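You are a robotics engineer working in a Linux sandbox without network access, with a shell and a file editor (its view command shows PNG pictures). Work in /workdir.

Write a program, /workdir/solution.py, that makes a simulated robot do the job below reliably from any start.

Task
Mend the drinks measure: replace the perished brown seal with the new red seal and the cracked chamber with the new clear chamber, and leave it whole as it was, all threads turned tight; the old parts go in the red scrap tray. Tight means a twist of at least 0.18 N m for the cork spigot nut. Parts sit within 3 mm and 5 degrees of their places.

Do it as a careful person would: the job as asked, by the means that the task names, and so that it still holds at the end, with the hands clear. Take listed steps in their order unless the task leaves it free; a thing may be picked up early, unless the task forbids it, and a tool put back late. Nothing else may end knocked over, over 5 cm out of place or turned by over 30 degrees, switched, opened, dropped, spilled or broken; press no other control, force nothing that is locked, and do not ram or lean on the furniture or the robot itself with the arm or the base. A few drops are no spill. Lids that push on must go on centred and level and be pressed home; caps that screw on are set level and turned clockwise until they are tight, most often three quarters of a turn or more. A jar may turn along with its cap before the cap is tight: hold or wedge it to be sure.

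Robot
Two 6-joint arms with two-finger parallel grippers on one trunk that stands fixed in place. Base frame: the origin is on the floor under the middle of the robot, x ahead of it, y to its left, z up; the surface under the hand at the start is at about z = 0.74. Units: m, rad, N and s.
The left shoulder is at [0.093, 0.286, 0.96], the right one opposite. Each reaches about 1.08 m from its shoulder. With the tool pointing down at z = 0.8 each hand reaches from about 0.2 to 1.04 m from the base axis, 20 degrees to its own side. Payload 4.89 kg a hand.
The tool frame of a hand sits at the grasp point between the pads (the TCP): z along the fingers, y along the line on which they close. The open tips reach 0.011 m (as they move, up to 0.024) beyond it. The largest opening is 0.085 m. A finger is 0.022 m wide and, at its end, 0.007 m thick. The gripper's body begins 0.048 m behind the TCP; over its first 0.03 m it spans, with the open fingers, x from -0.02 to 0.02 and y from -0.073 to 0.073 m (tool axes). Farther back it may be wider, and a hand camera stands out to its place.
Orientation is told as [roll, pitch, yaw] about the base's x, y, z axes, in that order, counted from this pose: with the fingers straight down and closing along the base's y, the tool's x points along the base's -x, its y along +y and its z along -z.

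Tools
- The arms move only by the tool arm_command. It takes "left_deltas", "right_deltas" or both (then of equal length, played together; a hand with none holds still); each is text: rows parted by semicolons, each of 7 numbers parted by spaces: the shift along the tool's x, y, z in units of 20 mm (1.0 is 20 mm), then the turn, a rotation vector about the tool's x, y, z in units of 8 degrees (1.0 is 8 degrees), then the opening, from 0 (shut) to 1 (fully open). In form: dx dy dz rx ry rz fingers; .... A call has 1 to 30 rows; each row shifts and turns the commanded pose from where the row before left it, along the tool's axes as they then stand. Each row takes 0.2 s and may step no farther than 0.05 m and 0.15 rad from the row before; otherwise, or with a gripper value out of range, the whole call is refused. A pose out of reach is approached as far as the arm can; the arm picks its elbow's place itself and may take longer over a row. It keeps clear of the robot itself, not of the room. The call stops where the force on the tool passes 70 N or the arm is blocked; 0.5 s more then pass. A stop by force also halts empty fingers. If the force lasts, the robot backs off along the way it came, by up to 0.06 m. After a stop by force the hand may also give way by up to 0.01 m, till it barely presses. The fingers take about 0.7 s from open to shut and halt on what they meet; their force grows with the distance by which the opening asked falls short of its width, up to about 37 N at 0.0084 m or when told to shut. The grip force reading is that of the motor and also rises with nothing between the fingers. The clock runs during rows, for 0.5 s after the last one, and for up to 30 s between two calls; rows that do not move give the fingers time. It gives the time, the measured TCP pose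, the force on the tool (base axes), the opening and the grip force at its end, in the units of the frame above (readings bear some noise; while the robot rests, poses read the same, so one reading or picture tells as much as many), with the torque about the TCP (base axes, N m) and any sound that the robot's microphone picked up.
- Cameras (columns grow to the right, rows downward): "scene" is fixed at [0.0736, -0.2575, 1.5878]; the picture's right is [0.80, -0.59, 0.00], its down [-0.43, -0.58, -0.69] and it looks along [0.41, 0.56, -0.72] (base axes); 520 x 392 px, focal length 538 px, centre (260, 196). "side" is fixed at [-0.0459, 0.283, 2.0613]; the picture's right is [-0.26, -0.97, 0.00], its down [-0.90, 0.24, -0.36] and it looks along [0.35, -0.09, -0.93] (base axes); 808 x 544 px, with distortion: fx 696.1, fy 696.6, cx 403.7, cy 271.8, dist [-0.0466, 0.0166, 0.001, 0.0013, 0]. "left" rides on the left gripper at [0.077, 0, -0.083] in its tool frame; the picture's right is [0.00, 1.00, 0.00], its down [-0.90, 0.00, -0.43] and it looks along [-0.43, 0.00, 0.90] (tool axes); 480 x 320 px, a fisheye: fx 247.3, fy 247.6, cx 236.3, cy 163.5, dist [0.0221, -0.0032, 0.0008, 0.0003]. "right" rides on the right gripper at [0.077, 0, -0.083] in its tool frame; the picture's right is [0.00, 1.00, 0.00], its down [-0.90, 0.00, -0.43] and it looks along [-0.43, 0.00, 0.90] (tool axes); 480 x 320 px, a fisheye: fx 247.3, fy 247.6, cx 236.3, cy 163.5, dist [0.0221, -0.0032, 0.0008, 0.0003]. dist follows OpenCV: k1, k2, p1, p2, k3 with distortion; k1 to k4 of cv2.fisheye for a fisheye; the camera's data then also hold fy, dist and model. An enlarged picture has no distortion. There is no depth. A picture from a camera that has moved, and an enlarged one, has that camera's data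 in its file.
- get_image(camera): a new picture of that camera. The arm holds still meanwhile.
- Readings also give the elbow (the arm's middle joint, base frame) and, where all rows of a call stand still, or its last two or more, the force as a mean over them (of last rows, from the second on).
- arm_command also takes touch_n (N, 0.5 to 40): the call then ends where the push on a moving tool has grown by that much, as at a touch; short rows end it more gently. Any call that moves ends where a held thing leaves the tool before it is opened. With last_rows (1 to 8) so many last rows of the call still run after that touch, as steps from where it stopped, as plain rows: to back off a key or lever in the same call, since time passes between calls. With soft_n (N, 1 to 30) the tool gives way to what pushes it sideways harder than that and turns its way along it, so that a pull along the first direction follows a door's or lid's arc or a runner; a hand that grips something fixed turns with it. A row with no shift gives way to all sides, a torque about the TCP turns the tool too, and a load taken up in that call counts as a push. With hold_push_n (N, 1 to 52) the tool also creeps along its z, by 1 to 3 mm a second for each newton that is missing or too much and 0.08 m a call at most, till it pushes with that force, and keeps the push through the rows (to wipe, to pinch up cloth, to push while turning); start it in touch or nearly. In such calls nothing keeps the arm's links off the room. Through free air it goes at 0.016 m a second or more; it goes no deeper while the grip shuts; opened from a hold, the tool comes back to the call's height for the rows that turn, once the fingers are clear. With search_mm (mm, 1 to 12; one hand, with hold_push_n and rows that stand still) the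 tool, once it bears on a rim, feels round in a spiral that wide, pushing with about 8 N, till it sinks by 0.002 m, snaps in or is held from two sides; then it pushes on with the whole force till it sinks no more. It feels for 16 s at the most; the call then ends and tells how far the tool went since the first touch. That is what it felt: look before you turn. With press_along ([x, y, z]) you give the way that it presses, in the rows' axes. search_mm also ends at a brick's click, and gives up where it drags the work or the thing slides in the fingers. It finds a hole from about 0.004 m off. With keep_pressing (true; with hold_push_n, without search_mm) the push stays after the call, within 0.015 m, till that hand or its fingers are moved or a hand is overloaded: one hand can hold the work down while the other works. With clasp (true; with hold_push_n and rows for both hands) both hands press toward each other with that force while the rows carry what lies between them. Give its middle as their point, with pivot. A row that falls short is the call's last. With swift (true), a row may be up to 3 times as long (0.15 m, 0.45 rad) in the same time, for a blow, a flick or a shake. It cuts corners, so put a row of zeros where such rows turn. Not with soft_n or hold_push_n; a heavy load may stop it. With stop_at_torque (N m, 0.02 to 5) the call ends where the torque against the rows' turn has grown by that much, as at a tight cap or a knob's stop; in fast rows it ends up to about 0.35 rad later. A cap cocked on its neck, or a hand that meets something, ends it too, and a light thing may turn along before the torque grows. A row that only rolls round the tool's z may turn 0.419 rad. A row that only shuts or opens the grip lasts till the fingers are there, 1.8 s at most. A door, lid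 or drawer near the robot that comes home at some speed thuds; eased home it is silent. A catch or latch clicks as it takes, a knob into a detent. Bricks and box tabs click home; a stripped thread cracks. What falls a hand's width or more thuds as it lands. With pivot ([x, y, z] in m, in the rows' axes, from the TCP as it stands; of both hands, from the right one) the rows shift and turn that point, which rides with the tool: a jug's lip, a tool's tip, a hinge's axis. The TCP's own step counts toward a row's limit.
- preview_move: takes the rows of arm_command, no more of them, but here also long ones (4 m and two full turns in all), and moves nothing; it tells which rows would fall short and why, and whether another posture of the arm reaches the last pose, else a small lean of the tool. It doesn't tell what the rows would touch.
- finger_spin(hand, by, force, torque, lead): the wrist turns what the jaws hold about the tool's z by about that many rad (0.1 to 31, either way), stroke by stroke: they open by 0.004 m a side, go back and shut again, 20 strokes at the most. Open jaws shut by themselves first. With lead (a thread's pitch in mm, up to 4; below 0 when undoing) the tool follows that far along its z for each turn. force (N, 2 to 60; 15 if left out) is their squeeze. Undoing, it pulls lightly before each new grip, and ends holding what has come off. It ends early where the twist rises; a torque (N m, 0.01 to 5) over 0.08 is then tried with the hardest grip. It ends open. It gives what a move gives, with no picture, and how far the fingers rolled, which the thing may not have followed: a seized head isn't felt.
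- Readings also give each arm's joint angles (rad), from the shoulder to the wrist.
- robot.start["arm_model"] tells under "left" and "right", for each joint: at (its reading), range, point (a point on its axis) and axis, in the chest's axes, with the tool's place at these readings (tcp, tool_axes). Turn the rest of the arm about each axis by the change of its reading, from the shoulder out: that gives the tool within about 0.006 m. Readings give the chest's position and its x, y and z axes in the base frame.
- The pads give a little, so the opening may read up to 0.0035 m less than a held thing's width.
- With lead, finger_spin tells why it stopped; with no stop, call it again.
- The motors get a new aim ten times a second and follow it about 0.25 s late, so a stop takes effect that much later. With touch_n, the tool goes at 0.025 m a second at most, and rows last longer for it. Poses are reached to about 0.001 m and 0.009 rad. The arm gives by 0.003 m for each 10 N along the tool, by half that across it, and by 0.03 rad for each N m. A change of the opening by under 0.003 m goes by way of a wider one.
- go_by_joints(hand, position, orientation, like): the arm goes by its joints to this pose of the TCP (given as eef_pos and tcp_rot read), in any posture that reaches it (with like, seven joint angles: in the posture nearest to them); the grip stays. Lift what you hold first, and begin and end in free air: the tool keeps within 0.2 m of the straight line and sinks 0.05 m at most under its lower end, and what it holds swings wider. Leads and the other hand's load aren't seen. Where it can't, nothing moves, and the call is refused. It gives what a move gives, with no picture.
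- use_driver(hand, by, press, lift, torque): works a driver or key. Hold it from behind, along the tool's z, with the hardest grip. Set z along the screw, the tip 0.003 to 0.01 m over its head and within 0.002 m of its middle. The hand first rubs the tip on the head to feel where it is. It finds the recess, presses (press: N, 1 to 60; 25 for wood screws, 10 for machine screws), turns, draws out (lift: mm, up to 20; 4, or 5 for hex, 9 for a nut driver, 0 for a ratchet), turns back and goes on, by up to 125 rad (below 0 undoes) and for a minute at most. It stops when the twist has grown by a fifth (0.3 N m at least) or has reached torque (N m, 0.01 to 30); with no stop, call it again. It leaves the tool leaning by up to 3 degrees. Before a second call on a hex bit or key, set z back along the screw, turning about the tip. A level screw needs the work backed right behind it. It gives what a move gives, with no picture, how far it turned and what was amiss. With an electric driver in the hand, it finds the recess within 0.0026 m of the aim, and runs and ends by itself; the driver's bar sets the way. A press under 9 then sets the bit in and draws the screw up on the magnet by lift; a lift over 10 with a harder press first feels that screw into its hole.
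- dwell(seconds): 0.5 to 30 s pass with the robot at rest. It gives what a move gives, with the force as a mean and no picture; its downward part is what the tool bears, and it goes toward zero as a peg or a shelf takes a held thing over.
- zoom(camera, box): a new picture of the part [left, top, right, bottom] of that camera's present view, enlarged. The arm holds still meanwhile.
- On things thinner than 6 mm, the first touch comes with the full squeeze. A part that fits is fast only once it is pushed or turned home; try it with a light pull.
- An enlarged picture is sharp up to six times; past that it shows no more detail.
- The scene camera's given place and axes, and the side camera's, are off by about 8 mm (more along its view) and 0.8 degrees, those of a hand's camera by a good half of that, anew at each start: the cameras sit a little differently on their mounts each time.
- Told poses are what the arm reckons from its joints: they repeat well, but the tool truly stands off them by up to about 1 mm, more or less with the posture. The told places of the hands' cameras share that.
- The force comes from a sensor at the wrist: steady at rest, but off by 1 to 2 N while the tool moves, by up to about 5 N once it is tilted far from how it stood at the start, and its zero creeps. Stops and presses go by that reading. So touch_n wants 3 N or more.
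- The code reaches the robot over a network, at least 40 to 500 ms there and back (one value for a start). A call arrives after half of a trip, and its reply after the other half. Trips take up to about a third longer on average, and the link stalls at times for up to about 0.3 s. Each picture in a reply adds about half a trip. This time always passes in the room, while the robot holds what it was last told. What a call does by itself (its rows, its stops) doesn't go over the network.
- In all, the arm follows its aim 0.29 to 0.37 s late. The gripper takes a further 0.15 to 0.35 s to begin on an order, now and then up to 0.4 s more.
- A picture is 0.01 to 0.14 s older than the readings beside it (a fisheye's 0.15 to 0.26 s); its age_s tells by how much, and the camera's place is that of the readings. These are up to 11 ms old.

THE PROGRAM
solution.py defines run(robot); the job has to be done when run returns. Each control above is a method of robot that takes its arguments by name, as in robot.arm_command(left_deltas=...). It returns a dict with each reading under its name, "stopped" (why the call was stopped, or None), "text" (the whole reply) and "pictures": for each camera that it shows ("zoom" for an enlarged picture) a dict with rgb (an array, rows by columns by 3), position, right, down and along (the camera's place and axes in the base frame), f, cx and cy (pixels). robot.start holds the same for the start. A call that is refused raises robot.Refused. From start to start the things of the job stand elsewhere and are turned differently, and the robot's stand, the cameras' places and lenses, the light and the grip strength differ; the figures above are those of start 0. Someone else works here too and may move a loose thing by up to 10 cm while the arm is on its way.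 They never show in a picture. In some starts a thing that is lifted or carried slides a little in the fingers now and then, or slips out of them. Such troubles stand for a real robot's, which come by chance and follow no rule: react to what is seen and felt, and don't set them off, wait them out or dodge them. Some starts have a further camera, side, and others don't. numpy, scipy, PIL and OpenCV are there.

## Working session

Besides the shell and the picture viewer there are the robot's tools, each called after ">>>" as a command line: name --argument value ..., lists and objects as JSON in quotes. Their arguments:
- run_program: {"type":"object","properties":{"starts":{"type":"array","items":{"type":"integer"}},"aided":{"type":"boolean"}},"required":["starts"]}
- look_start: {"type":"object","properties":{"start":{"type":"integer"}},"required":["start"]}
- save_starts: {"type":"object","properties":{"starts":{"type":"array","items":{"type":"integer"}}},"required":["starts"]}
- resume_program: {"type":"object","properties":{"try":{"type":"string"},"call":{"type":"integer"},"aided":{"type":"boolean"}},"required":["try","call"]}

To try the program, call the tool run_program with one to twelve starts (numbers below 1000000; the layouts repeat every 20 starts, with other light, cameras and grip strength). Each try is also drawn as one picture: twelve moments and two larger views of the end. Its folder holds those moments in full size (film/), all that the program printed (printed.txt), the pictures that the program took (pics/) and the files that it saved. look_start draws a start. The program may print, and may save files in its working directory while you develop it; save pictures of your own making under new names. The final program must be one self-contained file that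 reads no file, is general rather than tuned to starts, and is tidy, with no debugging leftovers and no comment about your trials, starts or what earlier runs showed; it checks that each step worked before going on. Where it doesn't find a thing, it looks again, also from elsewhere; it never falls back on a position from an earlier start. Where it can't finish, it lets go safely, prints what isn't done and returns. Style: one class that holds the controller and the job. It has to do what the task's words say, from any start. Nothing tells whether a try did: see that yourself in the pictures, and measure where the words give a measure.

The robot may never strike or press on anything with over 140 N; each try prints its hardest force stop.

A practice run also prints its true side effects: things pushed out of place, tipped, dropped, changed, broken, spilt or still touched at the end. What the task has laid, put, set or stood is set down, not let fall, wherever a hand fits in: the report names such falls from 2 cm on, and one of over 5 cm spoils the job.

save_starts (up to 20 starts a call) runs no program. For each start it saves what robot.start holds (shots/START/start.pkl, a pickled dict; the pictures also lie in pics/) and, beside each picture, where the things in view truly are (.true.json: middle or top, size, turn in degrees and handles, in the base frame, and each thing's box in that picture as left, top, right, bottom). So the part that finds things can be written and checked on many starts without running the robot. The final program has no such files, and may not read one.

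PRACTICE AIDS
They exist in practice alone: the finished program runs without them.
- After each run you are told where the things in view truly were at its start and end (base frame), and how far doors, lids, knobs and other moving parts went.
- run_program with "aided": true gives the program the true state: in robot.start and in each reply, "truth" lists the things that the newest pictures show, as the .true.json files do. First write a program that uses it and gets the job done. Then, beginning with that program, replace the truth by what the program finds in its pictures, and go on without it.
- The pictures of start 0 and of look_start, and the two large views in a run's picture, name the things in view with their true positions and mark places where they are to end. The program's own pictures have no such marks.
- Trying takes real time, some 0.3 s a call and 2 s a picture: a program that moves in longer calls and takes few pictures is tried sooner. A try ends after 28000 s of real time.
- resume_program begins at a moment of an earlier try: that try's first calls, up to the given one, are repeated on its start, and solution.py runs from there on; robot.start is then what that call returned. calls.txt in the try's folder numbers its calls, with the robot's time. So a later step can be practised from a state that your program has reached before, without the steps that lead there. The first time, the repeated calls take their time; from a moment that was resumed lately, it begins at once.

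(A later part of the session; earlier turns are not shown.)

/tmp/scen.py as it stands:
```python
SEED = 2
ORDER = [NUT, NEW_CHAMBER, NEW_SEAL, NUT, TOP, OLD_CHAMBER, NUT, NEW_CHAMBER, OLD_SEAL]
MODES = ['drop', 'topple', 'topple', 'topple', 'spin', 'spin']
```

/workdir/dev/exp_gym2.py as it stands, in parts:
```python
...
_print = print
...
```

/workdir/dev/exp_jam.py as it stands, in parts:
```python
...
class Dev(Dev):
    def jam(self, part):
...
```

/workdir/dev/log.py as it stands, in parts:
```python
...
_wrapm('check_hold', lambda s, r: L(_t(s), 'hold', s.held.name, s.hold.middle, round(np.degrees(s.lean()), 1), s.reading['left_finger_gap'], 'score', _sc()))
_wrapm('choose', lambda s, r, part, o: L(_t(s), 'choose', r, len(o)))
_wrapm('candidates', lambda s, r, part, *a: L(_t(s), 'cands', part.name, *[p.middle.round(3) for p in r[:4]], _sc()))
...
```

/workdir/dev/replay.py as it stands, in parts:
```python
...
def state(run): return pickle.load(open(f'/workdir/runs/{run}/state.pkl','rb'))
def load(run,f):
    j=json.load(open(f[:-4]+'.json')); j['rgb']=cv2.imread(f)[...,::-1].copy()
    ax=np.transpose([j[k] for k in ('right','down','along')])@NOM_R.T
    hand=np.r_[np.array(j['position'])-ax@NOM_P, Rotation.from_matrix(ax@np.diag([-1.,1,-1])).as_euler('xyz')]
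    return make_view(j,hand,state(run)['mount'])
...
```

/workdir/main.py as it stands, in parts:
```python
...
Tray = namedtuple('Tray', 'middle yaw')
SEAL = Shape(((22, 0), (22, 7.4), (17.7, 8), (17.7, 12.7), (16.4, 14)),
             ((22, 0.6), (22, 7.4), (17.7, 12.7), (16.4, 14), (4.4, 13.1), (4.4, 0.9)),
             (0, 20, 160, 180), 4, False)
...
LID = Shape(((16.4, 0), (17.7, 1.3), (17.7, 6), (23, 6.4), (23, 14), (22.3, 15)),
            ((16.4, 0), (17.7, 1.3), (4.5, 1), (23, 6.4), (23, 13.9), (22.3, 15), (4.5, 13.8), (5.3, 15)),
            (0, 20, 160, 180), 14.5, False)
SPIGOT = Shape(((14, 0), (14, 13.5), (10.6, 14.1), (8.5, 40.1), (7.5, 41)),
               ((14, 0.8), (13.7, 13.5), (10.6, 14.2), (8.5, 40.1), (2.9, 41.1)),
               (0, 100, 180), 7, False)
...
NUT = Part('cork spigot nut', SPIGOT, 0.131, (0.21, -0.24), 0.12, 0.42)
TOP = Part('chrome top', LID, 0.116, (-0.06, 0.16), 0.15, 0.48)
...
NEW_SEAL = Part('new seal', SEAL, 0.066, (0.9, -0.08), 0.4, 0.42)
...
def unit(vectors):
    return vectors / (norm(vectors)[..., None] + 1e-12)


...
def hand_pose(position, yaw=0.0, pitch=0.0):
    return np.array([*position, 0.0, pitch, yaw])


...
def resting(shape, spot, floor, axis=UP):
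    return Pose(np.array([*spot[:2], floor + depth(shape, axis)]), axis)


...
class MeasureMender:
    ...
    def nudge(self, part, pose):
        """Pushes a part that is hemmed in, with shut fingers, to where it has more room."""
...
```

>>> run_program --starts '[24,32,21,26,33,36]' --aided true

```text
start 24: the program ran to its end; ended at 422 s after 233 calls; force stops 0; side effects: none; picture: runs/023_start24/film.png
truly, at the start (base frame, m): new red seal middle [0.326, 0.158, 0.747], turned -62.0 degrees; new clear chamber middle [0.445, 0.027, 0.764], turned -134.0 degrees; chrome chamber top middle [0.452, 0.16, 0.863], turned -90.0 degrees; cork spigot nut middle [0.452, 0.16, 0.891], turned -90.0 degrees; perished brown seal middle [0.452, 0.16, 0.813], turned -90.0 degrees; cracked chamber middle [0.452, 0.16, 0.838], turned -90.0 degrees; red scrap tray top [0.419, 0.351, 0.744], turned -70.0 degrees; red scrap tray middle [0.419, 0.351, 0.752], turned -70.0 degrees; yellow cup peg middle [0.302, -0.113, 0.774], turned -90.0 degrees; yellow cup peg middle [0.302, -0.145, 0.774], turned -90.0 degrees; yellow cup peg middle [0.302, -0.177, 0.774], turned -90.0 degrees; black thumb nut middle [0.402, -0.1, 0.747], turned -90.0 degrees
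truly, at the end (base frame, m): new red seal middle [0.326, 0.158, 0.747], turned -62.0 degrees; new clear chamber middle [0.445, 0.027, 0.764], turned -134.0 degrees; chrome chamber top middle [0.31, 0.243, 0.747], turned -90.0 degrees; cork spigot nut middle [0.288, 0.026, 0.752], turned 58.0 degrees; perished brown seal middle [0.393, 0.335, 0.751], turned -33.0 degrees; cracked chamber middle [0.446, 0.362, 0.768], turned -90.0 degrees; red scrap tray top [0.419, 0.351, 0.744], turned -70.0 degrees; yellow cup peg middle [0.302, -0.113, 0.774], turned -90.0 degrees; yellow cup peg middle [0.302, -0.145, 0.774], turned -90.0 degrees; black thumb nut middle [0.402, -0.1, 0.747], turned -90.0 degrees; small wooden peg block middle [0.302, -0.145, 0.747], turned -90.0 degrees; yellow cup peg middle [0.302, -0.177, 0.774], turned -90.0 degrees; black thumb nut middle [0.402, -0.152, 0.747], turned -90.0 degrees; black thumb nut middle [0.402, -0.204, 0.747], turned -90.0 degrees; cork cup pad middle [0.302, -0.27, 0.748], turned -90.0 degrees; blue trolley deck middle [0.507, -0.18, 0.752], turned -93.0 degrees
gym recovered 0
Traceback (most recent call last):
  File "solution.py", line 1142, in run
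    m = (globals().get('Dev') or MeasureMender)(robot); m.run()
                                                        ~~~~~^^
  File "solution.py", line 1232, in run
    self.transfer(part, self.toss)
    ~~~~~~~~~~~~~^^^^^^^^^^^^^^^^^
  File "solution.py", line 1037, in transfer
    return place(part)
  File "solution.py", line 1268, in toss
    try: self.jam(part)
         ~~~~~~~~^^^^^^
  File "solution.py", line 1258, in jam
    start = self.choose(part, [(0, hand_pose([*behind[:2], self.table + 0.01 + FINGER_REACH], y)) for y in np.linspace(-2, 2, 11)], shut=True)
  File "solution.py", line 1115, in g
    r = f(s, *a, **k); after(s, r, *a, **k); return r
                       ~~~~~^^^^^^^^^^^^^^^
TypeError: <lambda>() got an unexpected keyword argument 'shut'
sim 419.4 real 637 cpu 25

start 32: the program ran to its end; ended at 423 s after 239 calls; force stops 0; side effects: none; picture: runs/023_start32/film.png
truly, at the start (base frame, m): new red seal middle [0.289, 0.082, 0.747], turned -139.0 degrees; new clear chamber middle [0.381, 0.059, 0.764], turned 147.0 degrees; chrome chamber top middle [0.452, 0.16, 0.863], turned -90.0 degrees; cork spigot nut middle [0.452, 0.16, 0.891], turned -90.0 degrees; perished brown seal middle [0.452, 0.16, 0.813], turned -90.0 degrees; cracked chamber middle [0.452, 0.16, 0.838], turned -90.0 degrees; red scrap tray top [0.442, 0.353, 0.744], turned -74.0 degrees; red scrap tray middle [0.442, 0.353, 0.752], turned -74.0 degrees; measure leaflet middle [0.67, 0.221, 0.873], turned -86.0 degrees; yellow cup peg middle [0.302, -0.113, 0.774], turned -90.0 degrees; yellow cup peg middle [0.302, -0.145, 0.774], turned -90.0 degrees
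truly, at the end (base frame, m): new red seal middle [0.289, 0.082, 0.747], turned -139.0 degrees; new clear chamber middle [0.381, 0.059, 0.764], turned 147.0 degrees; chrome chamber top middle [0.334, 0.235, 0.747], turned -90.0 degrees; cork spigot nut middle [0.245, 0.125, 0.752], turned 70.0 degrees; perished brown seal middle [0.416, 0.332, 0.751], turned -33.0 degrees; cracked chamber middle [0.47, 0.363, 0.768], turned -90.0 degrees; red scrap tray top [0.442, 0.353, 0.744], turned -74.0 degrees; yellow cup peg middle [0.302, -0.113, 0.774], turned -90.0 degrees; yellow cup peg middle [0.302, -0.145, 0.774], turned -90.0 degrees; black thumb nut middle [0.402, -0.1, 0.747], turned -90.0 degrees; small wooden peg block middle [0.302, -0.145, 0.747], turned -90.0 degrees; yellow cup peg middle [0.302, -0.177, 0.774], turned -90.0 degrees; red scrap tray middle [0.442, 0.353, 0.752], turned -74.0 degrees; black thumb nut middle [0.402, -0.152, 0.747], turned -90.0 degrees; black thumb nut middle [0.402, -0.204, 0.747], turned -90.0 degrees; black thumb nut middle [0.402, -0.256, 0.747], turned -90.0 degrees
gym recovered 0
Traceback (most recent call last):
  File "solution.py", line 1142, in run
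    m = (globals().get('Dev') or MeasureMender)(robot); m.run()
                                                        ~~~~~^^
  File "solution.py", line 1232, in run
    self.transfer(part, self.toss)
    ~~~~~~~~~~~~~^^^^^^^^^^^^^^^^^
  File "solution.py", line 1037, in transfer
    return place(part)
  File "solution.py", line 1268, in toss
    try: self.jam(part)
         ~~~~~~~~^^^^^^
  File "solution.py", line 1258, in jam
    start = self.choose(part, [(0, hand_pose([*behind[:2], self.table + 0.01 + FINGER_REACH], y)) for y in np.linspace(-2, 2, 11)], shut=True)
  File "solution.py", line 1115, in g
    r = f(s, *a, **k); after(s, r, *a, **k); return r
                       ~~~~~^^^^^^^^^^^^^^^
TypeError: <lambda>() got an unexpected keyword argument 'shut'
sim 420.4 real 638 cpu 31

start 21: the program ran to its end; ended at 433 s after 233 calls; force stops 0; side effects: none; picture: runs/023_start21/film.png
truly, at the start (base frame, m): new red seal middle [0.351, 0.174, 0.747], turned 116.0 degrees; new clear chamber middle [0.506, 0.022, 0.764], turned -51.0 degrees; chrome chamber top middle [0.452, 0.21, 0.863], turned -90.0 degrees; cork spigot nut middle [0.452, 0.21, 0.891], turned -90.0 degrees; perished brown seal middle [0.452, 0.21, 0.813], turned -90.0 degrees; cracked chamber middle [0.452, 0.21, 0.838], turned -90.0 degrees; red scrap tray top [0.464, 0.418, 0.744], turned -77.0 degrees; red scrap tray middle [0.464, 0.418, 0.752], turned -77.0 degrees; black thumb nut middle [0.402, -0.05, 0.747], turned -90.0 degrees; yellow cup peg middle [0.302, -0.063, 0.774], turned -90.0 degrees; yellow cup peg middle [0.302, -0.095, 0.774], turned -90.0 degrees; black thumb nut middle [0.402, -0.102, 0.747], turned -90.0 degrees; blue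 trolley deck middle [0.507, -0.13, 0.752], turned -93.0 degrees; yellow cup peg middle [0.302, -0.127, 0.774], turned -90.0 degrees
truly, at the end (base frame, m): new red seal middle [0.351, 0.174, 0.747], turned 116.0 degrees; new clear chamber middle [0.506, 0.022, 0.764], turned -51.0 degrees; chrome chamber top middle [0.39, 0.097, 0.747], turned -90.0 degrees; cork spigot nut middle [0.285, 0.14, 0.752], turned 94.0 degrees; perished brown seal middle [0.437, 0.4, 0.751], turned -23.0 degrees; cracked chamber middle [0.49, 0.427, 0.768], turned -85.0 degrees; red scrap tray top [0.464, 0.418, 0.744], turned -77.0 degrees; yellow cup peg middle [0.302, -0.063, 0.774], turned -90.0 degrees; yellow cup peg middle [0.302, -0.095, 0.774], turned -90.0 degrees; black thumb nut middle [0.402, -0.05, 0.747], turned -90.0 degrees; small wooden peg block middle [0.302, -0.095, 0.747], turned -90.0 degrees; yellow cup peg middle [0.302, -0.127, 0.774], turned -90.0 degrees; black thumb nut middle [0.402, -0.102, 0.747], turned -90.0 degrees; black thumb nut middle [0.402, -0.154, 0.747], turned -90.0 degrees; red scrap tray middle [0.464, 0.418, 0.752], turned -77.0 degrees; blue trolley deck middle [0.507, -0.13, 0.752], turned -93.0 degrees
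gym recovered 0
Traceback (most recent call last):
  File "solution.py", line 1142, in run
    m = (globals().get('Dev') or MeasureMender)(robot); m.run()
                                                        ~~~~~^^
  File "solution.py", line 1232, in run
    self.transfer(part, self.toss)
    ~~~~~~~~~~~~~^^^^^^^^^^^^^^^^^
  File "solution.py", line 1037, in transfer
    return place(part)
  File "solution.py", line 1268, in toss
    try: self.jam(part)
         ~~~~~~~~^^^^^^
  File "solution.py", line 1258, in jam
    start = self.choose(part, [(0, hand_pose([*behind[:2], self.table + 0.01 + FINGER_REACH], y)) for y in np.linspace(-2, 2, 11)], shut=True)
  File "solution.py", line 1115, in g
    r = f(s, *a, **k); after(s, r, *a, **k); return r
                       ~~~~~^^^^^^^^^^^^^^^
TypeError: <lambda>() got an unexpected keyword argument 'shut'
sim 430.1 real 635 cpu 25

start 26: the program ran to its end; ended at 396 s after 239 calls; force stops 0; side effects: none; picture: runs/023_start26/film.png
truly, at the start (base frame, m): new red seal middle [0.356, 0.2, 0.747], turned -159.0 degrees; new clear chamber middle [0.331, 0.301, 0.764], turned 23.0 degrees; chrome chamber top middle [0.452, 0.26, 0.863], turned -90.0 degrees; cork spigot nut middle [0.452, 0.26, 0.891], turned -90.0 degrees; perished brown seal middle [0.452, 0.26, 0.813], turned -90.0 degrees; cracked chamber middle [0.452, 0.26, 0.838], turned -90.0 degrees; red scrap tray top [0.387, 0.432, 0.744], turned -71.0 degrees; black thumb nut middle [0.402, 0.0, 0.747], turned -90.0 degrees; yellow cup peg middle [0.302, -0.013, 0.774], turned -90.0 degrees; black thumb nut middle [0.402, -0.052, 0.747], turned -90.0 degrees; yellow cup peg middle [0.302, -0.045, 0.774], turned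 -90.0 degrees; blue trolley deck middle [0.507, -0.08, 0.752], turned -93.0 degrees; yellow cup peg middle [0.302, -0.077, 0.774], turned -90.0 degrees; black thumb nut middle [0.402, -0.104, 0.747], turned -90.0 degrees; red scrap tray middle [0.387, 0.432, 0.752], turned -71.0 degrees; small wooden peg block middle [0.302, -0.045, 0.747], turned -90.0 degrees
truly, at the end (base frame, m): new red seal middle [0.356, 0.2, 0.747], turned -159.0 degrees; new clear chamber middle [0.331, 0.301, 0.764], turned 23.0 degrees; chrome chamber top middle [0.277, 0.233, 0.747], turned -90.0 degrees; cork spigot nut middle [0.398, 0.299, 0.76], turned 12.0 degrees; perished brown seal middle [0.363, 0.412, 0.751], turned -32.0 degrees; cracked chamber middle [0.415, 0.443, 0.768], turned -90.0 degrees; red scrap tray top [0.387, 0.432, 0.744], turned -71.0 degrees; red scrap tray middle [0.387, 0.432, 0.752], turned -71.0 degrees; black thumb nut middle [0.402, 0.0, 0.747], turned -90.0 degrees; measure leaflet middle [0.749, 0.284, 0.873], turned -81.0 degrees; yellow cup peg middle [0.302, -0.013, 0.774], turned -90.0 degrees; black axle plate middle [0.422, -0.295, 0.768], turned -90.0 degrees; trolley leaflet middle [0.716, -0.295, 0.873], turned -90.0 degrees; yellow cup peg middle [0.302, -0.045, 0.774], turned -90.0 degrees; black thumb nut middle [0.402, -0.156, 0.747], turned -90.0 degrees; black thumb nut middle [0.402, -0.052, 0.747], turned -90.0 degrees
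gym recovered 0
Traceback (most recent call last):
  File "solution.py", line 1142, in run
    m = (globals().get('Dev') or MeasureMender)(robot); m.run()
                                                        ~~~~~^^
  File "solution.py", line 1232, in run
    self.transfer(part, self.toss)
    ~~~~~~~~~~~~~^^^^^^^^^^^^^^^^^
  File "solution.py", line 1037, in transfer
    return place(part)
  File "solution.py", line 1268, in toss
    try: self.jam(part)
         ~~~~~~~~^^^^^^
  File "solution.py", line 1258, in jam
    start = self.choose(part, [(0, hand_pose([*behind[:2], self.table + 0.01 + FINGER_REACH], y)) for y in np.linspace(-2, 2, 11)], shut=True)
  File "solution.py", line 1115, in g
    r = f(s, *a, **k); after(s, r, *a, **k); return r
                       ~~~~~^^^^^^^^^^^^^^^
TypeError: <lambda>() got an unexpected keyword argument 'shut'
sim 393.7 real 620 cpu 33

start 33: the program ran to its end; ended at 415 s after 233 calls; force stops 0; side effects: none; picture: runs/023_start33/film.png
truly, at the start (base frame, m): new red seal middle [0.387, 0.188, 0.747], turned 25.0 degrees; new clear chamber middle [0.403, -0.017, 0.764], turned -3.0 degrees; chrome chamber top middle [0.452, 0.16, 0.863], turned -90.0 degrees; cork spigot nut middle [0.452, 0.16, 0.891], turned -90.0 degrees; perished brown seal middle [0.452, 0.16, 0.813], turned -90.0 degrees; cracked chamber middle [0.452, 0.16, 0.838], turned -90.0 degrees; red scrap tray top [0.357, 0.339, 0.744], turned -78.0 degrees; red scrap tray middle [0.357, 0.339, 0.752], turned -78.0 degrees; black thumb nut middle [0.402, -0.1, 0.747], turned -90.0 degrees; yellow cup peg middle [0.302, -0.113, 0.774], turned -90.0 degrees; black thumb nut middle [0.402, -0.152, 0.747], turned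 -90.0 degrees; yellow cup peg middle [0.302, -0.145, 0.774], turned -90.0 degrees; blue trolley deck middle [0.507, -0.18, 0.752], turned -93.0 degrees; yellow cup peg middle [0.302, -0.177, 0.774], turned -90.0 degrees; black thumb nut middle [0.402, -0.204, 0.747], turned -90.0 degrees; small wooden peg block middle [0.302, -0.145, 0.747], turned -90.0 degrees
truly, at the end (base frame, m): new red seal middle [0.387, 0.188, 0.747], turned 25.0 degrees; new clear chamber middle [0.403, -0.017, 0.764], turned -3.0 degrees; chrome chamber top middle [0.3, 0.175, 0.747], turned -90.0 degrees; cork spigot nut middle [0.286, 0.081, 0.752], turned 90.0 degrees; perished brown seal middle [0.329, 0.322, 0.751], turned -43.0 degrees; cracked chamber middle [0.385, 0.347, 0.768], turned -90.0 degrees; red scrap tray top [0.357, 0.339, 0.744], turned -78.0 degrees; yellow cup peg middle [0.302, -0.113, 0.774], turned -90.0 degrees; yellow cup peg middle [0.302, -0.145, 0.774], turned -90.0 degrees; black thumb nut middle [0.402, -0.1, 0.747], turned -90.0 degrees; small wooden peg block middle [0.302, -0.145, 0.747], turned -90.0 degrees; yellow cup peg middle [0.302, -0.177, 0.774], turned -90.0 degrees; red scrap tray middle [0.357, 0.339, 0.752], turned -78.0 degrees; black thumb nut middle [0.402, -0.152, 0.747], turned -90.0 degrees; black thumb nut middle [0.402, -0.204, 0.747], turned -90.0 degrees; blue trolley deck middle [0.507, -0.18, 0.752], turned -93.0 degrees
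gym recovered 0
Traceback (most recent call last):
  File "solution.py", line 1142, in run
    m = (globals().get('Dev') or MeasureMender)(robot); m.run()
                                                        ~~~~~^^
  File "solution.py", line 1232, in run
    self.transfer(part, self.toss)
    ~~~~~~~~~~~~~^^^^^^^^^^^^^^^^^
  File "solution.py", line 1037, in transfer
    return place(part)
  File "solution.py", line 1268, in toss
    try: self.jam(part)
         ~~~~~~~~^^^^^^
  File "solution.py", line 1258, in jam
    start = self.choose(part, [(0, hand_pose([*behind[:2], self.table + 0.01 + FINGER_REACH], y)) for y in np.linspace(-2, 2, 11)], shut=True)
  File "solution.py", line 1115, in g
    r = f(s, *a, **k); after(s, r, *a, **k); return r
                       ~~~~~^^^^^^^^^^^^^^^
TypeError: <lambda>() got an unexpected keyword argument 'shut'
sim 412.6 real 633 cpu 25

start 36: the program ran to its end; ended at 368 s after 233 calls; force stops 0; side effects: none; picture: runs/023_start36/film.png
truly, at the start (base frame, m): new red seal middle [0.394, -0.001, 0.747], turned 123.0 degrees; new clear chamber middle [0.522, 0.032, 0.764], turned -87.0 degrees; chrome chamber top middle [0.502, 0.16, 0.863], turned -90.0 degrees; cork spigot nut middle [0.502, 0.16, 0.891], turned -90.0 degrees; perished brown seal middle [0.502, 0.16, 0.813], turned -90.0 degrees; cracked chamber middle [0.502, 0.16, 0.838], turned -90.0 degrees; red scrap tray top [0.383, 0.156, 0.744], turned 170.0 degrees; blue trolley deck middle [0.557, -0.18, 0.752], turned -93.0 degrees; black thumb nut middle [0.452, -0.1, 0.747], turned -90.0 degrees; black thumb nut middle [0.452, -0.152, 0.747], turned -90.0 degrees; yellow cup peg middle [0.352, -0.113, 0.774], turned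 -90.0 degrees; black thumb nut middle [0.452, -0.204, 0.747], turned -90.0 degrees; yellow cup peg middle [0.352, -0.145, 0.774], turned -90.0 degrees; yellow cup peg middle [0.352, -0.177, 0.774], turned -90.0 degrees; measure leaflet middle [0.793, 0.218, 0.873], turned -100.0 degrees; black thumb nut middle [0.452, -0.256, 0.747], turned -90.0 degrees
truly, at the end (base frame, m): new red seal middle [0.394, -0.001, 0.747], turned 123.0 degrees; new clear chamber middle [0.522, 0.032, 0.764], turned -87.0 degrees; chrome chamber top middle [0.389, 0.3, 0.747], turned -91.0 degrees; cork spigot nut middle [0.483, 0.33, 0.752], turned 134.0 degrees; perished brown seal middle [0.39, 0.125, 0.751], turned -147.0 degrees; cracked chamber middle [0.388, 0.185, 0.768], turned -47.0 degrees; red scrap tray top [0.383, 0.156, 0.744], turned 170.0 degrees; red scrap tray middle [0.383, 0.156, 0.752], turned 170.0 degrees; measure leaflet middle [0.793, 0.218, 0.873], turned -100.0 degrees; trolley leaflet middle [0.766, -0.395, 0.873], turned -90.0 degrees; black axle plate middle [0.472, -0.395, 0.768], turned -90.0 degrees; black thumb nut middle [0.452, -0.256, 0.747], turned -90.0 degrees; black thumb nut middle [0.452, -0.204, 0.747], turned -90.0 degrees; blue trolley deck middle [0.557, -0.18, 0.752], turned -93.0 degrees; cork cup pad middle [0.352, -0.27, 0.748], turned -90.0 degrees
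gym recovered 0
Traceback (most recent call last):
  File "solution.py", line 1142, in run
    m = (globals().get('Dev') or MeasureMender)(robot); m.run()
                                                        ~~~~~^^
  File "solution.py", line 1232, in run
    self.transfer(part, self.toss)
    ~~~~~~~~~~~~~^^^^^^^^^^^^^^^^^
  File "solution.py", line 1037, in transfer
    return place(part)
  File "solution.py", line 1268, in toss
    try: self.jam(part)
         ~~~~~~~~^^^^^^
  File "solution.py", line 1258, in jam
    start = self.choose(part, [(0, hand_pose([*behind[:2], self.table + 0.01 + FINGER_REACH], y)) for y in np.linspace(-2, 2, 11)], shut=True)
  File "solution.py", line 1115, in g
    r = f(s, *a, **k); after(s, r, *a, **k); return r
                       ~~~~~^^^^^^^^^^^^^^^
TypeError: <lambda>() got an unexpected keyword argument 'shut'
sim 366.3 real 584 cpu 25
```

```bash
cd /workdir && sed -i "s/lambda s, r, part, o: L(_t(s), 'choose'/lambda s, r, part, o, **k: L(_t(s), 'choose'/" dev/log.py && cat main.py dev/log.py dev/exp_gym2.py dev/exp_jam.py /tmp/scen.py > solution.py && mkdir -p /tmp/dry && cd /tmp/dry && cat > dry.py <<'E'
import sys,pickle,time; sys.path.insert(0,'/workdir')
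from solution import *
import solution as S
m=S.Dev.__new__(S.Dev); m.__dict__.update(pickle.load(open('/workdir/runs/023_start33/state.pkl','rb')))
m.base=np.array([.06,.42]); m.wall=0.59; m.failed=[]; m.held=None; m.tray=Tray(np.array([0.357,0.339]),np.radians(12)); m.reading={'time':0}; m.rng=np.random.default_rng(0)
m.aim=hand_pose([.4,.2,1.0])
m.places={TOP:resting(LID,[0.3,0.175],m.table),NEW_SEAL:resting(SEAL,[0.37,0.18],m.table),NUT:resting(SPIGOT,[0.335,0.178],m.table,unit(np.array([0,1,-0.17])))}
m.reachable=lambda g:True
def mv(goal,**k): S._print('move',goal,k); m.aim=goal; return False
m.move=mv; m.fingers=lambda g:None; m.find=lambda p:m.places[p]; m.true=lambda p:None
class R: 
    start={'pictures':{}}
    def get_image(s,**k): pass
m.robot=R()
t=time.time(); m.nudge(NUT,m.places[NUT]); S._print(m.places[NUT],time.time()-t); m.jam(NUT)
E
python3 dry.py; cat log.txt
```

```text
move [0.337  0.1432 0.997  0.     0.     0.    ] {}
move [0.337  0.1432 0.9448 0.     0.     0.    ] {}
move [0.337  0.1432 0.833  0.     0.     0.    ] {}
move [0.337  0.1432 0.781  0.     0.     0.    ] {'step': 0.005, 'trim': 0.6, 'touch': 5}
move [0.337  0.1432 0.777  0.     0.     0.    ] {'step': 0.005, 'trim': 0.5, 'touch': 5}
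move [0.337  0.1432 0.773  0.     0.     0.    ] {'step': 0.005, 'trim': 0.3, 'touch': 5}
move [0.3332 0.2081 0.773  0.     0.     0.    ] {'step': 0.005, 'touch': 4}
move [0.3332 0.2081 0.9448 0.     0.     0.    ] {}
Pose(middle=array([0.3324, 0.2234, 0.7524]), axis=array([ 0.    ,  0.9859, -0.1676])) 0.1632096767425537
move [0.3517 0.2524 0.9448 0.     0.     0.    ] {}
move [0.3517 0.2524 0.833  0.     0.     0.    ] {}
move [0.3517 0.2524 0.781  0.     0.     0.    ] {'step': 0.005, 'trim': 0.6, 'touch': 5}
move [0.3517 0.2524 0.777  0.     0.     0.    ] {'step': 0.005, 'trim': 0.5, 'touch': 5}
move [0.3517 0.2524 0.773  0.     0.     0.    ] {'step': 0.005, 'trim': 0.3, 'touch': 5}
move [0.337  0.2303 0.773  0.     0.     0.    ] {'step': 0.005, 'touch': 3}
move [0.3392 0.2337 0.773  0.     0.     0.    ] {}
move [0.3392 0.2337 0.9448 0.     0.     0.    ] {}
t=0 choose [0.337  0.1432 0.773  0.     0.     0.    ] 297
t=0 NUDGED cork spigot nut [0.335  0.178  0.7524] -> [0.3324 0.2234 0.7524]
t=0 choose [0.3517 0.2524 0.773  0.     0.     0.    ] 11
t=0 JAMMED cork spigot nut None
```

>>> run_program --starts '[24,32,21,26,33]' --aided true

```text
start 24: the program ran to its end; ended at 2889 s after 1534 calls; force stops 0; side effects: none; picture: runs/024_start24/film.png
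truly, at the start (base frame, m): new red seal middle [0.326, 0.158, 0.747], turned -62.0 degrees; new clear chamber middle [0.445, 0.027, 0.764], turned -134.0 degrees; chrome chamber top middle [0.452, 0.16, 0.863], turned -90.0 degrees; cork spigot nut middle [0.452, 0.16, 0.891], turned -90.0 degrees; perished brown seal middle [0.452, 0.16, 0.813], turned -90.0 degrees; cracked chamber middle [0.452, 0.16, 0.838], turned -90.0 degrees; red scrap tray top [0.419, 0.351, 0.744], turned -70.0 degrees; red scrap tray middle [0.419, 0.351, 0.752], turned -70.0 degrees; yellow cup peg middle [0.302, -0.113, 0.774], turned -90.0 degrees; yellow cup peg middle [0.302, -0.145, 0.774], turned -90.0 degrees; yellow cup peg middle [0.302, -0.177, 0.774], turned -90.0 degrees; black thumb nut middle [0.402, -0.1, 0.747], turned -90.0 degrees
truly, at the end (base frame, m): new red seal middle [0.355, 0.162, 0.747], turned 133.0 degrees; new clear chamber middle [0.375, 0.075, 0.764], turned 32.0 degrees; chrome chamber top middle [0.315, 0.235, 0.747], turned 147.0 degrees; cork spigot nut middle [0.329, 0.023, 0.76], turned -28.0 degrees; perished brown seal middle [0.285, 0.1, 0.774], turned 76.0 degrees; cracked chamber middle [0.247, 0.167, 0.773], turned -122.0 degrees; red scrap tray top [0.297, 0.131, 0.77], turned -94.0 degrees; red scrap tray middle [0.295, 0.131, 0.778], turned -94.0 degrees; yellow cup peg middle [0.302, -0.113, 0.774], turned -90.0 degrees; yellow cup peg middle [0.302, -0.145, 0.774], turned -90.0 degrees; black thumb nut middle [0.402, -0.1, 0.747], turned -90.0 degrees; yellow cup peg middle [0.302, -0.177, 0.774], turned -90.0 degrees; small wooden peg block middle [0.302, -0.145, 0.747], turned -90.0 degrees; black thumb nut middle [0.402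, -0.152, 0.747], turned -90.0 degrees; black axle plate middle [0.422, -0.395, 0.768], turned -90.0 degrees; black thumb nut middle [0.402, -0.256, 0.747], turned -90.0 degrees
FAILED t=1234 cork spigot nut topple the cork spigot nut could not be moved
FAILED t=2196 cork spigot nut topple the cork spigot nut could not be moved
FAILED t=2882 perished seal drop the perished seal could not be moved
gym recovered 6
sim 2888.7 real 4301 cpu 284

start 32: the program ran to its end; ended at 2381 s after 1303 calls; force stops 0; side effects: dm nut on the floor; cc nut1 was pushed out of place; pressed on window wall with the arm or base; picture: runs/024_start32/film.png
truly, at the start (base frame, m): new red seal middle [0.289, 0.082, 0.747], turned -139.0 degrees; new clear chamber middle [0.381, 0.059, 0.764], turned 147.0 degrees; chrome chamber top middle [0.452, 0.16, 0.863], turned -90.0 degrees; cork spigot nut middle [0.452, 0.16, 0.891], turned -90.0 degrees; perished brown seal middle [0.452, 0.16, 0.813], turned -90.0 degrees; cracked chamber middle [0.452, 0.16, 0.838], turned -90.0 degrees; red scrap tray top [0.442, 0.353, 0.744], turned -74.0 degrees; red scrap tray middle [0.442, 0.353, 0.752], turned -74.0 degrees; measure leaflet middle [0.67, 0.221, 0.873], turned -86.0 degrees; yellow cup peg middle [0.302, -0.113, 0.774], turned -90.0 degrees; yellow cup peg middle [0.302, -0.145, 0.774], turned -90.0 degrees
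truly, at the end (base frame, m): new red seal middle [0.385, 0.141, 0.747], turned 125.0 degrees; new clear chamber middle [0.33, 0.175, 0.764], turned 98.0 degrees; chrome chamber top middle [0.37, 0.065, 0.747], turned 136.0 degrees; cork spigot nut middle [0.124, 0.216, 0.02], turned -145.0 degrees; perished brown seal middle [0.415, 0.336, 0.751], turned -65.0 degrees; cracked chamber middle [0.469, 0.363, 0.766], turned -90.0 degrees; red scrap tray top [0.442, 0.353, 0.744], turned -74.0 degrees; red scrap tray middle [0.442, 0.353, 0.752], turned -74.0 degrees; measure leaflet middle [0.7, 0.212, 0.873], turned -78.0 degrees; yellow cup peg middle [0.302, -0.177, 0.774], turned -90.0 degrees; black thumb nut middle [0.402, -0.256, 0.747], turned -90.0 degrees; yellow cup peg middle [0.302, -0.145, 0.774], turned -90.0 degrees; cork cup pad middle [0.302, -0.27, 0.748], turned -90.0 degrees; black thumb nut middle [0.402, -0.204, 0.747], turned -90.0 degrees; black axle plate middle [0.422, -0.395, 0.768], turned -90.0 degrees
FAILED t=563 cork spigot nut drop the cork spigot nut could not be moved
FAILED t=1047 new chamber topple the new chamber could not be moved
gym recovered 4
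sim 2381.0 real 3423 cpu 283

start 21: the program ran to its end; ended at 2444 s after 1300 calls; force stops 0; side effects: none; picture: runs/024_start21/film.png
truly, at the start (base frame, m): new red seal middle [0.351, 0.174, 0.747], turned 116.0 degrees; new clear chamber middle [0.506, 0.022, 0.764], turned -51.0 degrees; chrome chamber top middle [0.452, 0.21, 0.863], turned -90.0 degrees; cork spigot nut middle [0.452, 0.21, 0.891], turned -90.0 degrees; perished brown seal middle [0.452, 0.21, 0.813], turned -90.0 degrees; cracked chamber middle [0.452, 0.21, 0.838], turned -90.0 degrees; red scrap tray top [0.464, 0.418, 0.744], turned -77.0 degrees; red scrap tray middle [0.464, 0.418, 0.752], turned -77.0 degrees; black thumb nut middle [0.402, -0.05, 0.747], turned -90.0 degrees; yellow cup peg middle [0.302, -0.063, 0.774], turned -90.0 degrees; yellow cup peg middle [0.302, -0.095, 0.774], turned -90.0 degrees; black thumb nut middle [0.402, -0.102, 0.747], turned -90.0 degrees; blue trolley deck middle [0.507, -0.13, 0.752], turned -93.0 degrees; yellow cup peg middle [0.302, -0.127, 0.774], turned -90.0 degrees
truly, at the end (base frame, m): new red seal middle [0.355, 0.185, 0.747], turned -132.0 degrees; new clear chamber middle [0.287, 0.24, 0.764], turned -57.0 degrees; chrome chamber top middle [0.385, 0.1, 0.747], turned -149.0 degrees; cork spigot nut middle [0.357, 0.275, 0.76], turned -166.0 degrees; perished brown seal middle [0.428, 0.398, 0.751], turned -26.0 degrees; cracked chamber middle [0.491, 0.437, 0.766], turned -92.0 degrees; red scrap tray top [0.463, 0.42, 0.744], turned -77.0 degrees; red scrap tray middle [0.463, 0.42, 0.752], turned -77.0 degrees; measure leaflet middle [0.737, 0.184, 0.873], turned -84.0 degrees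; trolley leaflet middle [0.716, -0.345, 0.873], turned -90.0 degrees; black axle plate middle [0.422, -0.345, 0.768], turned -90.0 degrees; black thumb nut middle [0.402, -0.206, 0.747], turned -90.0 degrees; black thumb nut middle [0.402, -0.154, 0.747], turned -90.0 degrees; blue trolley deck middle [0.507, -0.13, 0.752], turned -93.0 degrees
gym recovered 9
sim 2443.8 real 3327 cpu 220

start 26: the program ran to its end; ended at 1725 s after 1074 calls; force stops 0; side effects: none; picture: runs/024_start26/film.png
truly, at the start (base frame, m): new red seal middle [0.356, 0.2, 0.747], turned -159.0 degrees; new clear chamber middle [0.331, 0.301, 0.764], turned 23.0 degrees; chrome chamber top middle [0.452, 0.26, 0.863], turned -90.0 degrees; cork spigot nut middle [0.452, 0.26, 0.891], turned -90.0 degrees; perished brown seal middle [0.452, 0.26, 0.813], turned -90.0 degrees; cracked chamber middle [0.452, 0.26, 0.838], turned -90.0 degrees; red scrap tray top [0.387, 0.432, 0.744], turned -71.0 degrees; black thumb nut middle [0.402, 0.0, 0.747], turned -90.0 degrees; yellow cup peg middle [0.302, -0.013, 0.774], turned -90.0 degrees; black thumb nut middle [0.402, -0.052, 0.747], turned -90.0 degrees; yellow cup peg middle [0.302, -0.045, 0.774], turned -90.0 degrees; blue trolley deck middle [0.507, -0.08, 0.752], turned -93.0 degrees; yellow cup peg middle [0.302, -0.077, 0.774], turned -90.0 degrees; black thumb nut middle [0.402, -0.104, 0.747], turned -90.0 degrees; red scrap tray middle [0.387, 0.432, 0.752], turned -71.0 degrees; small wooden peg block middle [0.302, -0.045, 0.747], turned -90.0 degrees
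truly, at the end (base frame, m): new red seal middle [0.357, 0.198, 0.747], turned 135.0 degrees; new clear chamber middle [0.355, 0.285, 0.764], turned 27.0 degrees; chrome chamber top middle [0.282, 0.24, 0.747], turned 9.0 degrees; cork spigot nut middle [0.419, 0.134, 0.76], turned 105.0 degrees; perished brown seal middle [0.349, 0.411, 0.751], turned 96.0 degrees; cracked chamber middle [0.415, 0.447, 0.766], turned -90.0 degrees; red scrap tray top [0.386, 0.432, 0.744], turned -72.0 degrees; red scrap tray middle [0.386, 0.432, 0.752], turned -72.0 degrees; black axle plate middle [0.422, -0.295, 0.768], turned -90.0 degrees; trolley leaflet middle [0.716, -0.295, 0.873], turned -90.0 degrees; black thumb nut middle [0.402, -0.156, 0.747], turned -90.0 degrees; black thumb nut middle [0.402, -0.104, 0.747], turned -90.0 degrees; blue trolley deck middle [0.507, -0.08, 0.752], turned -93.0 degrees; cork cup pad middle [0.302, -0.17, 0.748], turned -90.0 degrees; yellow cup peg middle [0.302, -0.077, 0.774], turned -90.0 degrees; measure leaflet middle [0.749, 0.284, 0.873], turned -81.0 degrees
gym recovered 9
sim 1724.6 real 2534 cpu 205

start 33: the program ran to its end; ended at 1853 s after 993 calls; force stops 0; side effects: dm seal old was dropped, not set down; picture: runs/024_start33/film.png
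truly, at the start (base frame, m): new red seal middle [0.387, 0.188, 0.747], turned 25.0 degrees; new clear chamber middle [0.403, -0.017, 0.764], turned -3.0 degrees; chrome chamber top middle [0.452, 0.16, 0.863], turned -90.0 degrees; cork spigot nut middle [0.452, 0.16, 0.891], turned -90.0 degrees; perished brown seal middle [0.452, 0.16, 0.813], turned -90.0 degrees; cracked chamber middle [0.452, 0.16, 0.838], turned -90.0 degrees; red scrap tray top [0.357, 0.339, 0.744], turned -78.0 degrees; red scrap tray middle [0.357, 0.339, 0.752], turned -78.0 degrees; black thumb nut middle [0.402, -0.1, 0.747], turned -90.0 degrees; yellow cup peg middle [0.302, -0.113, 0.774], turned -90.0 degrees; black thumb nut middle [0.402, -0.152, 0.747], turned -90.0 degrees; yellow cup peg middle [0.302, -0.145, 0.774], turned -90.0 degrees; blue trolley deck middle [0.507, -0.18, 0.752], turned -93.0 degrees; yellow cup peg middle [0.302, -0.177, 0.774], turned -90.0 degrees; black thumb nut middle [0.402, -0.204, 0.747], turned -90.0 degrees; small wooden peg block middle [0.302, -0.145, 0.747], turned -90.0 degrees
truly, at the end (base frame, m): new red seal middle [0.365, 0.222, 0.747], turned -145.0 degrees; new clear chamber middle [0.395, 0.045, 0.764], turned 140.0 degrees; chrome chamber top middle [0.297, 0.166, 0.747], turned -98.0 degrees; cork spigot nut middle [0.321, 0.09, 0.76], turned 115.0 degrees; perished brown seal middle [0.135, 0.123, 0.053], turned 142.0 degrees; cracked chamber middle [0.384, 0.35, 0.766], turned -90.0 degrees; red scrap tray top [0.357, 0.339, 0.744], turned -78.0 degrees; measure leaflet middle [0.722, 0.218, 0.873], turned -79.0 degrees; red scrap tray middle [0.357, 0.339, 0.752], turned -78.0 degrees; black axle plate middle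 [0.422, -0.395, 0.768], turned -90.0 degrees; trolley leaflet middle [0.716, -0.395, 0.873], turned -90.0 degrees; black thumb nut middle [0.402, -0.256, 0.747], turned -90.0 degrees; black thumb nut middle [0.402, -0.204, 0.747], turned -90.0 degrees; blue trolley deck middle [0.507, -0.18, 0.752], turned -93.0 degrees; cork cup pad middle [0.302, -0.27, 0.748], turned -90.0 degrees; yellow cup peg middle [0.302, -0.177, 0.774], turned -90.0 degrees
FAILED t=1820 perished seal spin lost; truly ([0.135, 0.123, 0.053], 0)
gym recovered 8
sim 1852.5 real 2684 cpu 244
```

```bash
cd /workdir && for n in 24 32; do echo == $n; grep -E "PRINT|TOSSED|JAM|NUDGED|RECOVERED|WRONG|ARM|jam" runs/024_start$n/log.txt | grep -v "dev: parked" | sed 's/PRINT [a-z ]*: /  /' | cut -c1-140 | uniq -c | sed 's/^ *//' | head -75; done
```

```text
== 24
1 t=411 TOSSED cork spigot nut topple ([0.294, 0.032, 0.752], 102)
1 t=443 JAMMED cork spigot nut ([0.318, 0.063, 0.752], 101)
1 t=552 RECOVERED cork spigot nut
1 t=585 TOSSED new chamber topple ([0.437, 0.025, 0.762], 90)
1 t=619 JAMMED new chamber ([0.384, 0.057, 0.762], 90)
1 t=702 RECOVERED new chamber
1 t=732 TOSSED new seal spin ([0.486, 0.029, 0.747], 180)
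1 t=783 JAMMED new seal ([0.486, 0.029, 0.747], 180)
1 t=785    WRONG find new seal [0.4638 0.0287 0.7463] 180.0 ([0.486, 0.029, 0.747], 180)
1 t=916 RECOVERED new seal
1 t=957 TOSSED cork spigot nut topple ([0.291, 0.108, 0.752], 102)
1 t=988 JAMMED cork spigot nut ([0.297, 0.116, 0.752], 101)
1   something was in the way
1    WRONG hold [ 0.002  -0.0007 -0.0025] tilt 101 est 100.0
3   the arm fell short
1    WRONG hold [ 0.0007  0.0003 -0.0025] tilt 35 est 34.0
3   the arm fell short
1    WRONG hold [ 0.0017 -0.     -0.0021] tilt 35 est 34.0
1    WRONG hold [ 0.0015 -0.0004 -0.0022] tilt 35 est 34.0
1   the arm fell short
1    WRONG hold [ 0.0013 -0.0007 -0.0028] tilt 35 est 34.0
1    WRONG hold [ 0.001  -0.0006 -0.0026] tilt 35 est 34.0
1   the arm fell short
1    WRONG hold [ 0.0019  0.     -0.002 ] tilt 35 est 34.0
1    WRONG hold [ 0.0019 -0.0005 -0.0021] tilt 35 est 34.0
1   the arm fell short
1    WRONG hold [ 0.0021 -0.0005 -0.0022] tilt 35 est 34.0
1   the arm fell short
1    WRONG hold [ 0.0011  0.0003 -0.0024] tilt 35 est 34.0
1   the arm fell short
1 PRINT FAILED t=1234 cork spigot nut topple the cork spigot nut could not be moved
1    WRONG hold [ 0.0013  0.0003 -0.0022] tilt 35 est 34.0
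1    WRONG hold [ 0.0013 -0.0002 -0.0027] tilt 35 est 34.0
1   the arm fell short
1    WRONG hold [ 0.0018 -0.0002 -0.0019] tilt 35 est 34.0
1   the arm fell short
1    WRONG hold [ 0.0016 -0.0004 -0.0027] tilt 35 est 34.0
1    WRONG hold [ 0.0016 -0.0005 -0.0028] tilt 35 est 34.0
1   the arm fell short
1    WRONG hold [ 0.001  -0.0002 -0.0026] tilt 35 est 34.0
1    WRONG hold [ 0.0018 -0.0004 -0.0019] tilt 35 est 34.0
2   the arm fell short
1    WRONG hold [ 0.0015  0.0005 -0.0021] tilt 35 est 34.0
1    WRONG hold [ 0.0015  0.0004 -0.0022] tilt 35 est 34.0
1   the arm fell short
1    WRONG hold [ 0.0018 -0.0002 -0.0022] tilt 35 est 34.0
2   the arm fell short
1    WRONG hold [ 0.0018  0.0003 -0.0023] tilt 35 est 34.0
1   the arm fell short
1    WRONG hold [ 0.0013 -0.0001 -0.0023] tilt 35 est 34.0
1   the arm fell short
1    WRONG hold [ 0.0014 -0.0008 -0.0026] tilt 35 est 34.0
1    WRONG hold [ 0.0012 -0.0005 -0.0026] tilt 35 est 34.0
1   the arm fell short
1    WRONG hold [ 0.0017 -0.0002 -0.0019] tilt 35 est 34.0
1 t=1459 TOSSED chrome top drop ([0.426, 0.232, 0.752], 167)
1 t=1513 JAMMED chrome top ([0.428, 0.228, 0.753], 165)
2   it is no longer between the fingers
1 t=1642 NUDGED chrome top [0.2444 0.172  0.7464] -> [0.2438 0.1795 0.7467]
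1 t=1740 RECOVERED chrome top
1 t=1782 TOSSED cracked chamber topple ([0.29, 0.115, 0.762], 90)
1 t=1815 JAMMED cracked chamber ([0.32, 0.138, 0.762], 90)
1 t=1878 RECOVERED cracked chamber
1 t=1920 TOSSED cork spigot nut topple ([0.286, 0.099, 0.752], 102)
1 t=1951 JAMMED cork spigot nut ([0.291, 0.112, 0.752], 102)
1   something was in the way
11   the arm fell short
1 PRINT FAILED t=2196 cork spigot nut topple the cork spigot nut could not be moved
1   the arm fell short
1 t=2280 TOSSED new chamber topple ([0.305, 0.093, 0.762], 90)
1 t=2313 JAMMED new chamber ([0.336, 0.123, 0.762], 90)
1 t=2363    WRONG find new chamber [0.3977 0.0424 0.7704] 26.0 ([0.407, 0.038, 0.764], 180)
1 t=2433 RECOVERED new chamber
1 t=2474 TOSSED perished seal drop ([0.395, 0.333, 0.751], 0)
1 t=2502    WRONG find perished seal [0.4138 0.3171 0.7507] 180.0 ([0.395, 0.333, 0.751], 0)
== 32
1 t=366    WRONG find perished seal [0.4152 0.3309 0.7546] 11.0 ([0.416, 0.332, 0.751], 0)
1 t=394 TOSSED cork spigot nut drop ([0.123, 0.216, 0.022], 10)
1    ARM 415.1 stopped in row 6 (left hand): the arm was blocked (forearm on something outside); the commanded pose is now the measured one []
1 jam failed the arm was stopped (stopped in row 6 (left hand): the arm was blocked (forearm on something outside); the commanded pose is now 
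1 t=452    WRONG find cork spigot nut [0.1917 0.147  0.7596] 78.0 ([0.124, 0.216, 0.022], 9)
1   it is no longer between the fingers
1    ARM 479.4 stopped in row 4 (left hand): the arm was blocked (forearm on something outside); the commanded pose is now the measured one []
1   the arm was stopped (stopped in row 4 (left hand): the arm was blocked (forearm on something outside); the commanded pose is now the measu
1    ARM 490.5 stopped in row 5 (left hand): the arm was blocked; the commanded pose is now the measured one [] [0.66, -0.524, 0.0, 2.272, 1.7
1   the arm was stopped (stopped in row 5 (left hand): the arm was blocked; the commanded pose is now the measured one)
1    ARM 492.5 stopped in row 7 (left hand): the arm was blocked (forearm on something outside); the commanded pose is now the measured one []
1   the arm was stopped (stopped in row 7 (left hand): the arm was blocked (forearm on something outside); the commanded pose is now the measu
1    ARM 502.3 stopped in row 3 (left hand): the arm was blocked; the commanded pose is now the measured one [] [0.66, -0.513, 0.0, 2.356, 1.8
1   the arm was stopped (stopped in row 3 (left hand): the arm was blocked; the commanded pose is now the measured one)
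1    ARM 513.6 stopped in row 4 (left hand): the arm was blocked; the commanded pose is now the measured one [] [0.661, -0.513, 0.0, 2.342, 1.
1   the arm was stopped (stopped in row 4 (left hand): the arm was blocked; the commanded pose is now the measured one)
1    ARM 525.1 stopped in row 4 (left hand): the arm was blocked; the commanded pose is now the measured one [] [0.663, -0.522, 0.0, 2.288, 1.
1   the arm was stopped (stopped in row 4 (left hand): the arm was blocked; the commanded pose is now the measured one)
1    ARM 527.9 stopped in row 10 (left hand): the arm was blocked (forearm on something outside); the commanded pose is now the measured one [
1   the arm was stopped (stopped in row 10 (left hand): the arm was blocked (forearm on something outside); the commanded pose is now the meas
1    ARM 537.9 stopped in row 4 (left hand): the arm was blocked; the commanded pose is now the measured one [] [0.656, -0.525, 0.0, 2.281, 1.
1   the arm was stopped (stopped in row 4 (left hand): the arm was blocked; the commanded pose is now the measured one)
1    ARM 549.1 stopped in row 4 (left hand): the arm was blocked; the commanded pose is now the measured one [] [0.663, -0.511, 0.0, 2.349, 1.
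1   the arm was stopped (stopped in row 4 (left hand): the arm was blocked; the commanded pose is now the measured one)
1    ARM 560.2 stopped in row 5 (left hand): the arm was blocked (forearm on something outside); the commanded pose is now the measured one []
1   the arm was stopped (stopped in row 5 (left hand): the arm was blocked (forearm on something outside); the commanded pose is now the measu
1    ARM 562.9 stopped in row 10 (left hand): the arm was blocked (forearm on something outside); the commanded pose is now the measured one [
1   the arm was stopped (stopped in row 10 (left hand): the arm was blocked (forearm on something outside); the commanded pose is now the meas
1 PRINT FAILED t=563 cork spigot nut drop the cork spigot nut could not be moved
1    ARM 564.3 stopped in row 3 (left hand): the arm was blocked (forearm on something outside); the commanded pose is now the measured one []
1   the arm was stopped (stopped in row 3 (left hand): the arm was blocked (forearm on something outside); the commanded pose is now the measu
1    ARM 567.4 stopped in row 1 (left hand): the arm was blocked (forearm on something outside); the commanded pose is now the measured one []
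1 t=602 TOSSED new chamber topple ([0.458, 0.021, 0.762], 90)
1 t=634 JAMMED new chamber ([0.458, 0.082, 0.762], 90)
1    WRONG hold [ 0.002   0.0011 -0.0021] tilt 94 est 90.0
1 PRINT FAILED t=1047 new chamber topple the new chamber could not be moved
1 t=1081 TOSSED new seal drop ([0.396, 0.107, 0.747], 180)
1 t=1112 JAMMED new seal ([0.402, 0.116, 0.747], 180)
2   something was in the way
1 t=1182 NUDGED new seal [0.4027 0.1155 0.7467] -> [0.3798 0.1548 0.7464]
1   something was in the way
1    WRONG hold [ 0.001   0.0002 -0.0028] tilt 180 est 180.0
1 t=1381 RECOVERED new seal
1 t=1412 TOSSED chrome top spin ([0.41, -0.171, 0.753], 23)
1   the fingers did not close on it properly
1    WRONG hold [ 0.0004  0.0008 -0.0012] tilt 7 est 0.0
1 t=1650 RECOVERED chrome top
1    ARM 1682.9 stopped in row 6 (left hand): the arm was blocked; the commanded pose is now the measured one [] [0.478, 1.073, 0.0, 0.895, 0.
1   the arm was stopped (stopped in row 6 (left hand): the arm was blocked; the commanded pose is now the measured one)
1 t=1740 TOSSED cracked chamber topple ([0.279, 0.117, 0.762], 90)
1 t=1773 JAMMED cracked chamber ([0.31, 0.141, 0.762], 90)
7   something was in the way
1   the fingers did not close on it properly
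3   something was in the way
1 t=2109 NUDGED cracked chamber [0.3026 0.1374 0.7623] -> [0.2714 0.1705 0.7614]
1 t=2161 RECOVERED cracked chamber
1 t=2172    WRONG find perished seal [0.4149 0.3311 0.7546] 11.0 ([0.416, 0.332, 0.751], 0)
1    ARM 2192.9 None ["left hand out of reach, approached as far as the arm can: row 10 (row 10: the arm would meet the robot's body; short by
1   the arm fell short
1 t=2218    WRONG find perished seal [0.3323 0.2421 0.7503] 11.0 ([0.333, 0.242, 0.747], 0)
1   something was in the way
1 t=2273 TOSSED perished seal spin ([0.567, 0.31, 0.753], 156)
1   it is no longer between the fingers
1 t=2381 RECOVERED perished seal
1 PRINT gym recovered 4
1 PRINT sim 2381.0 real 3423 cpu 283
```

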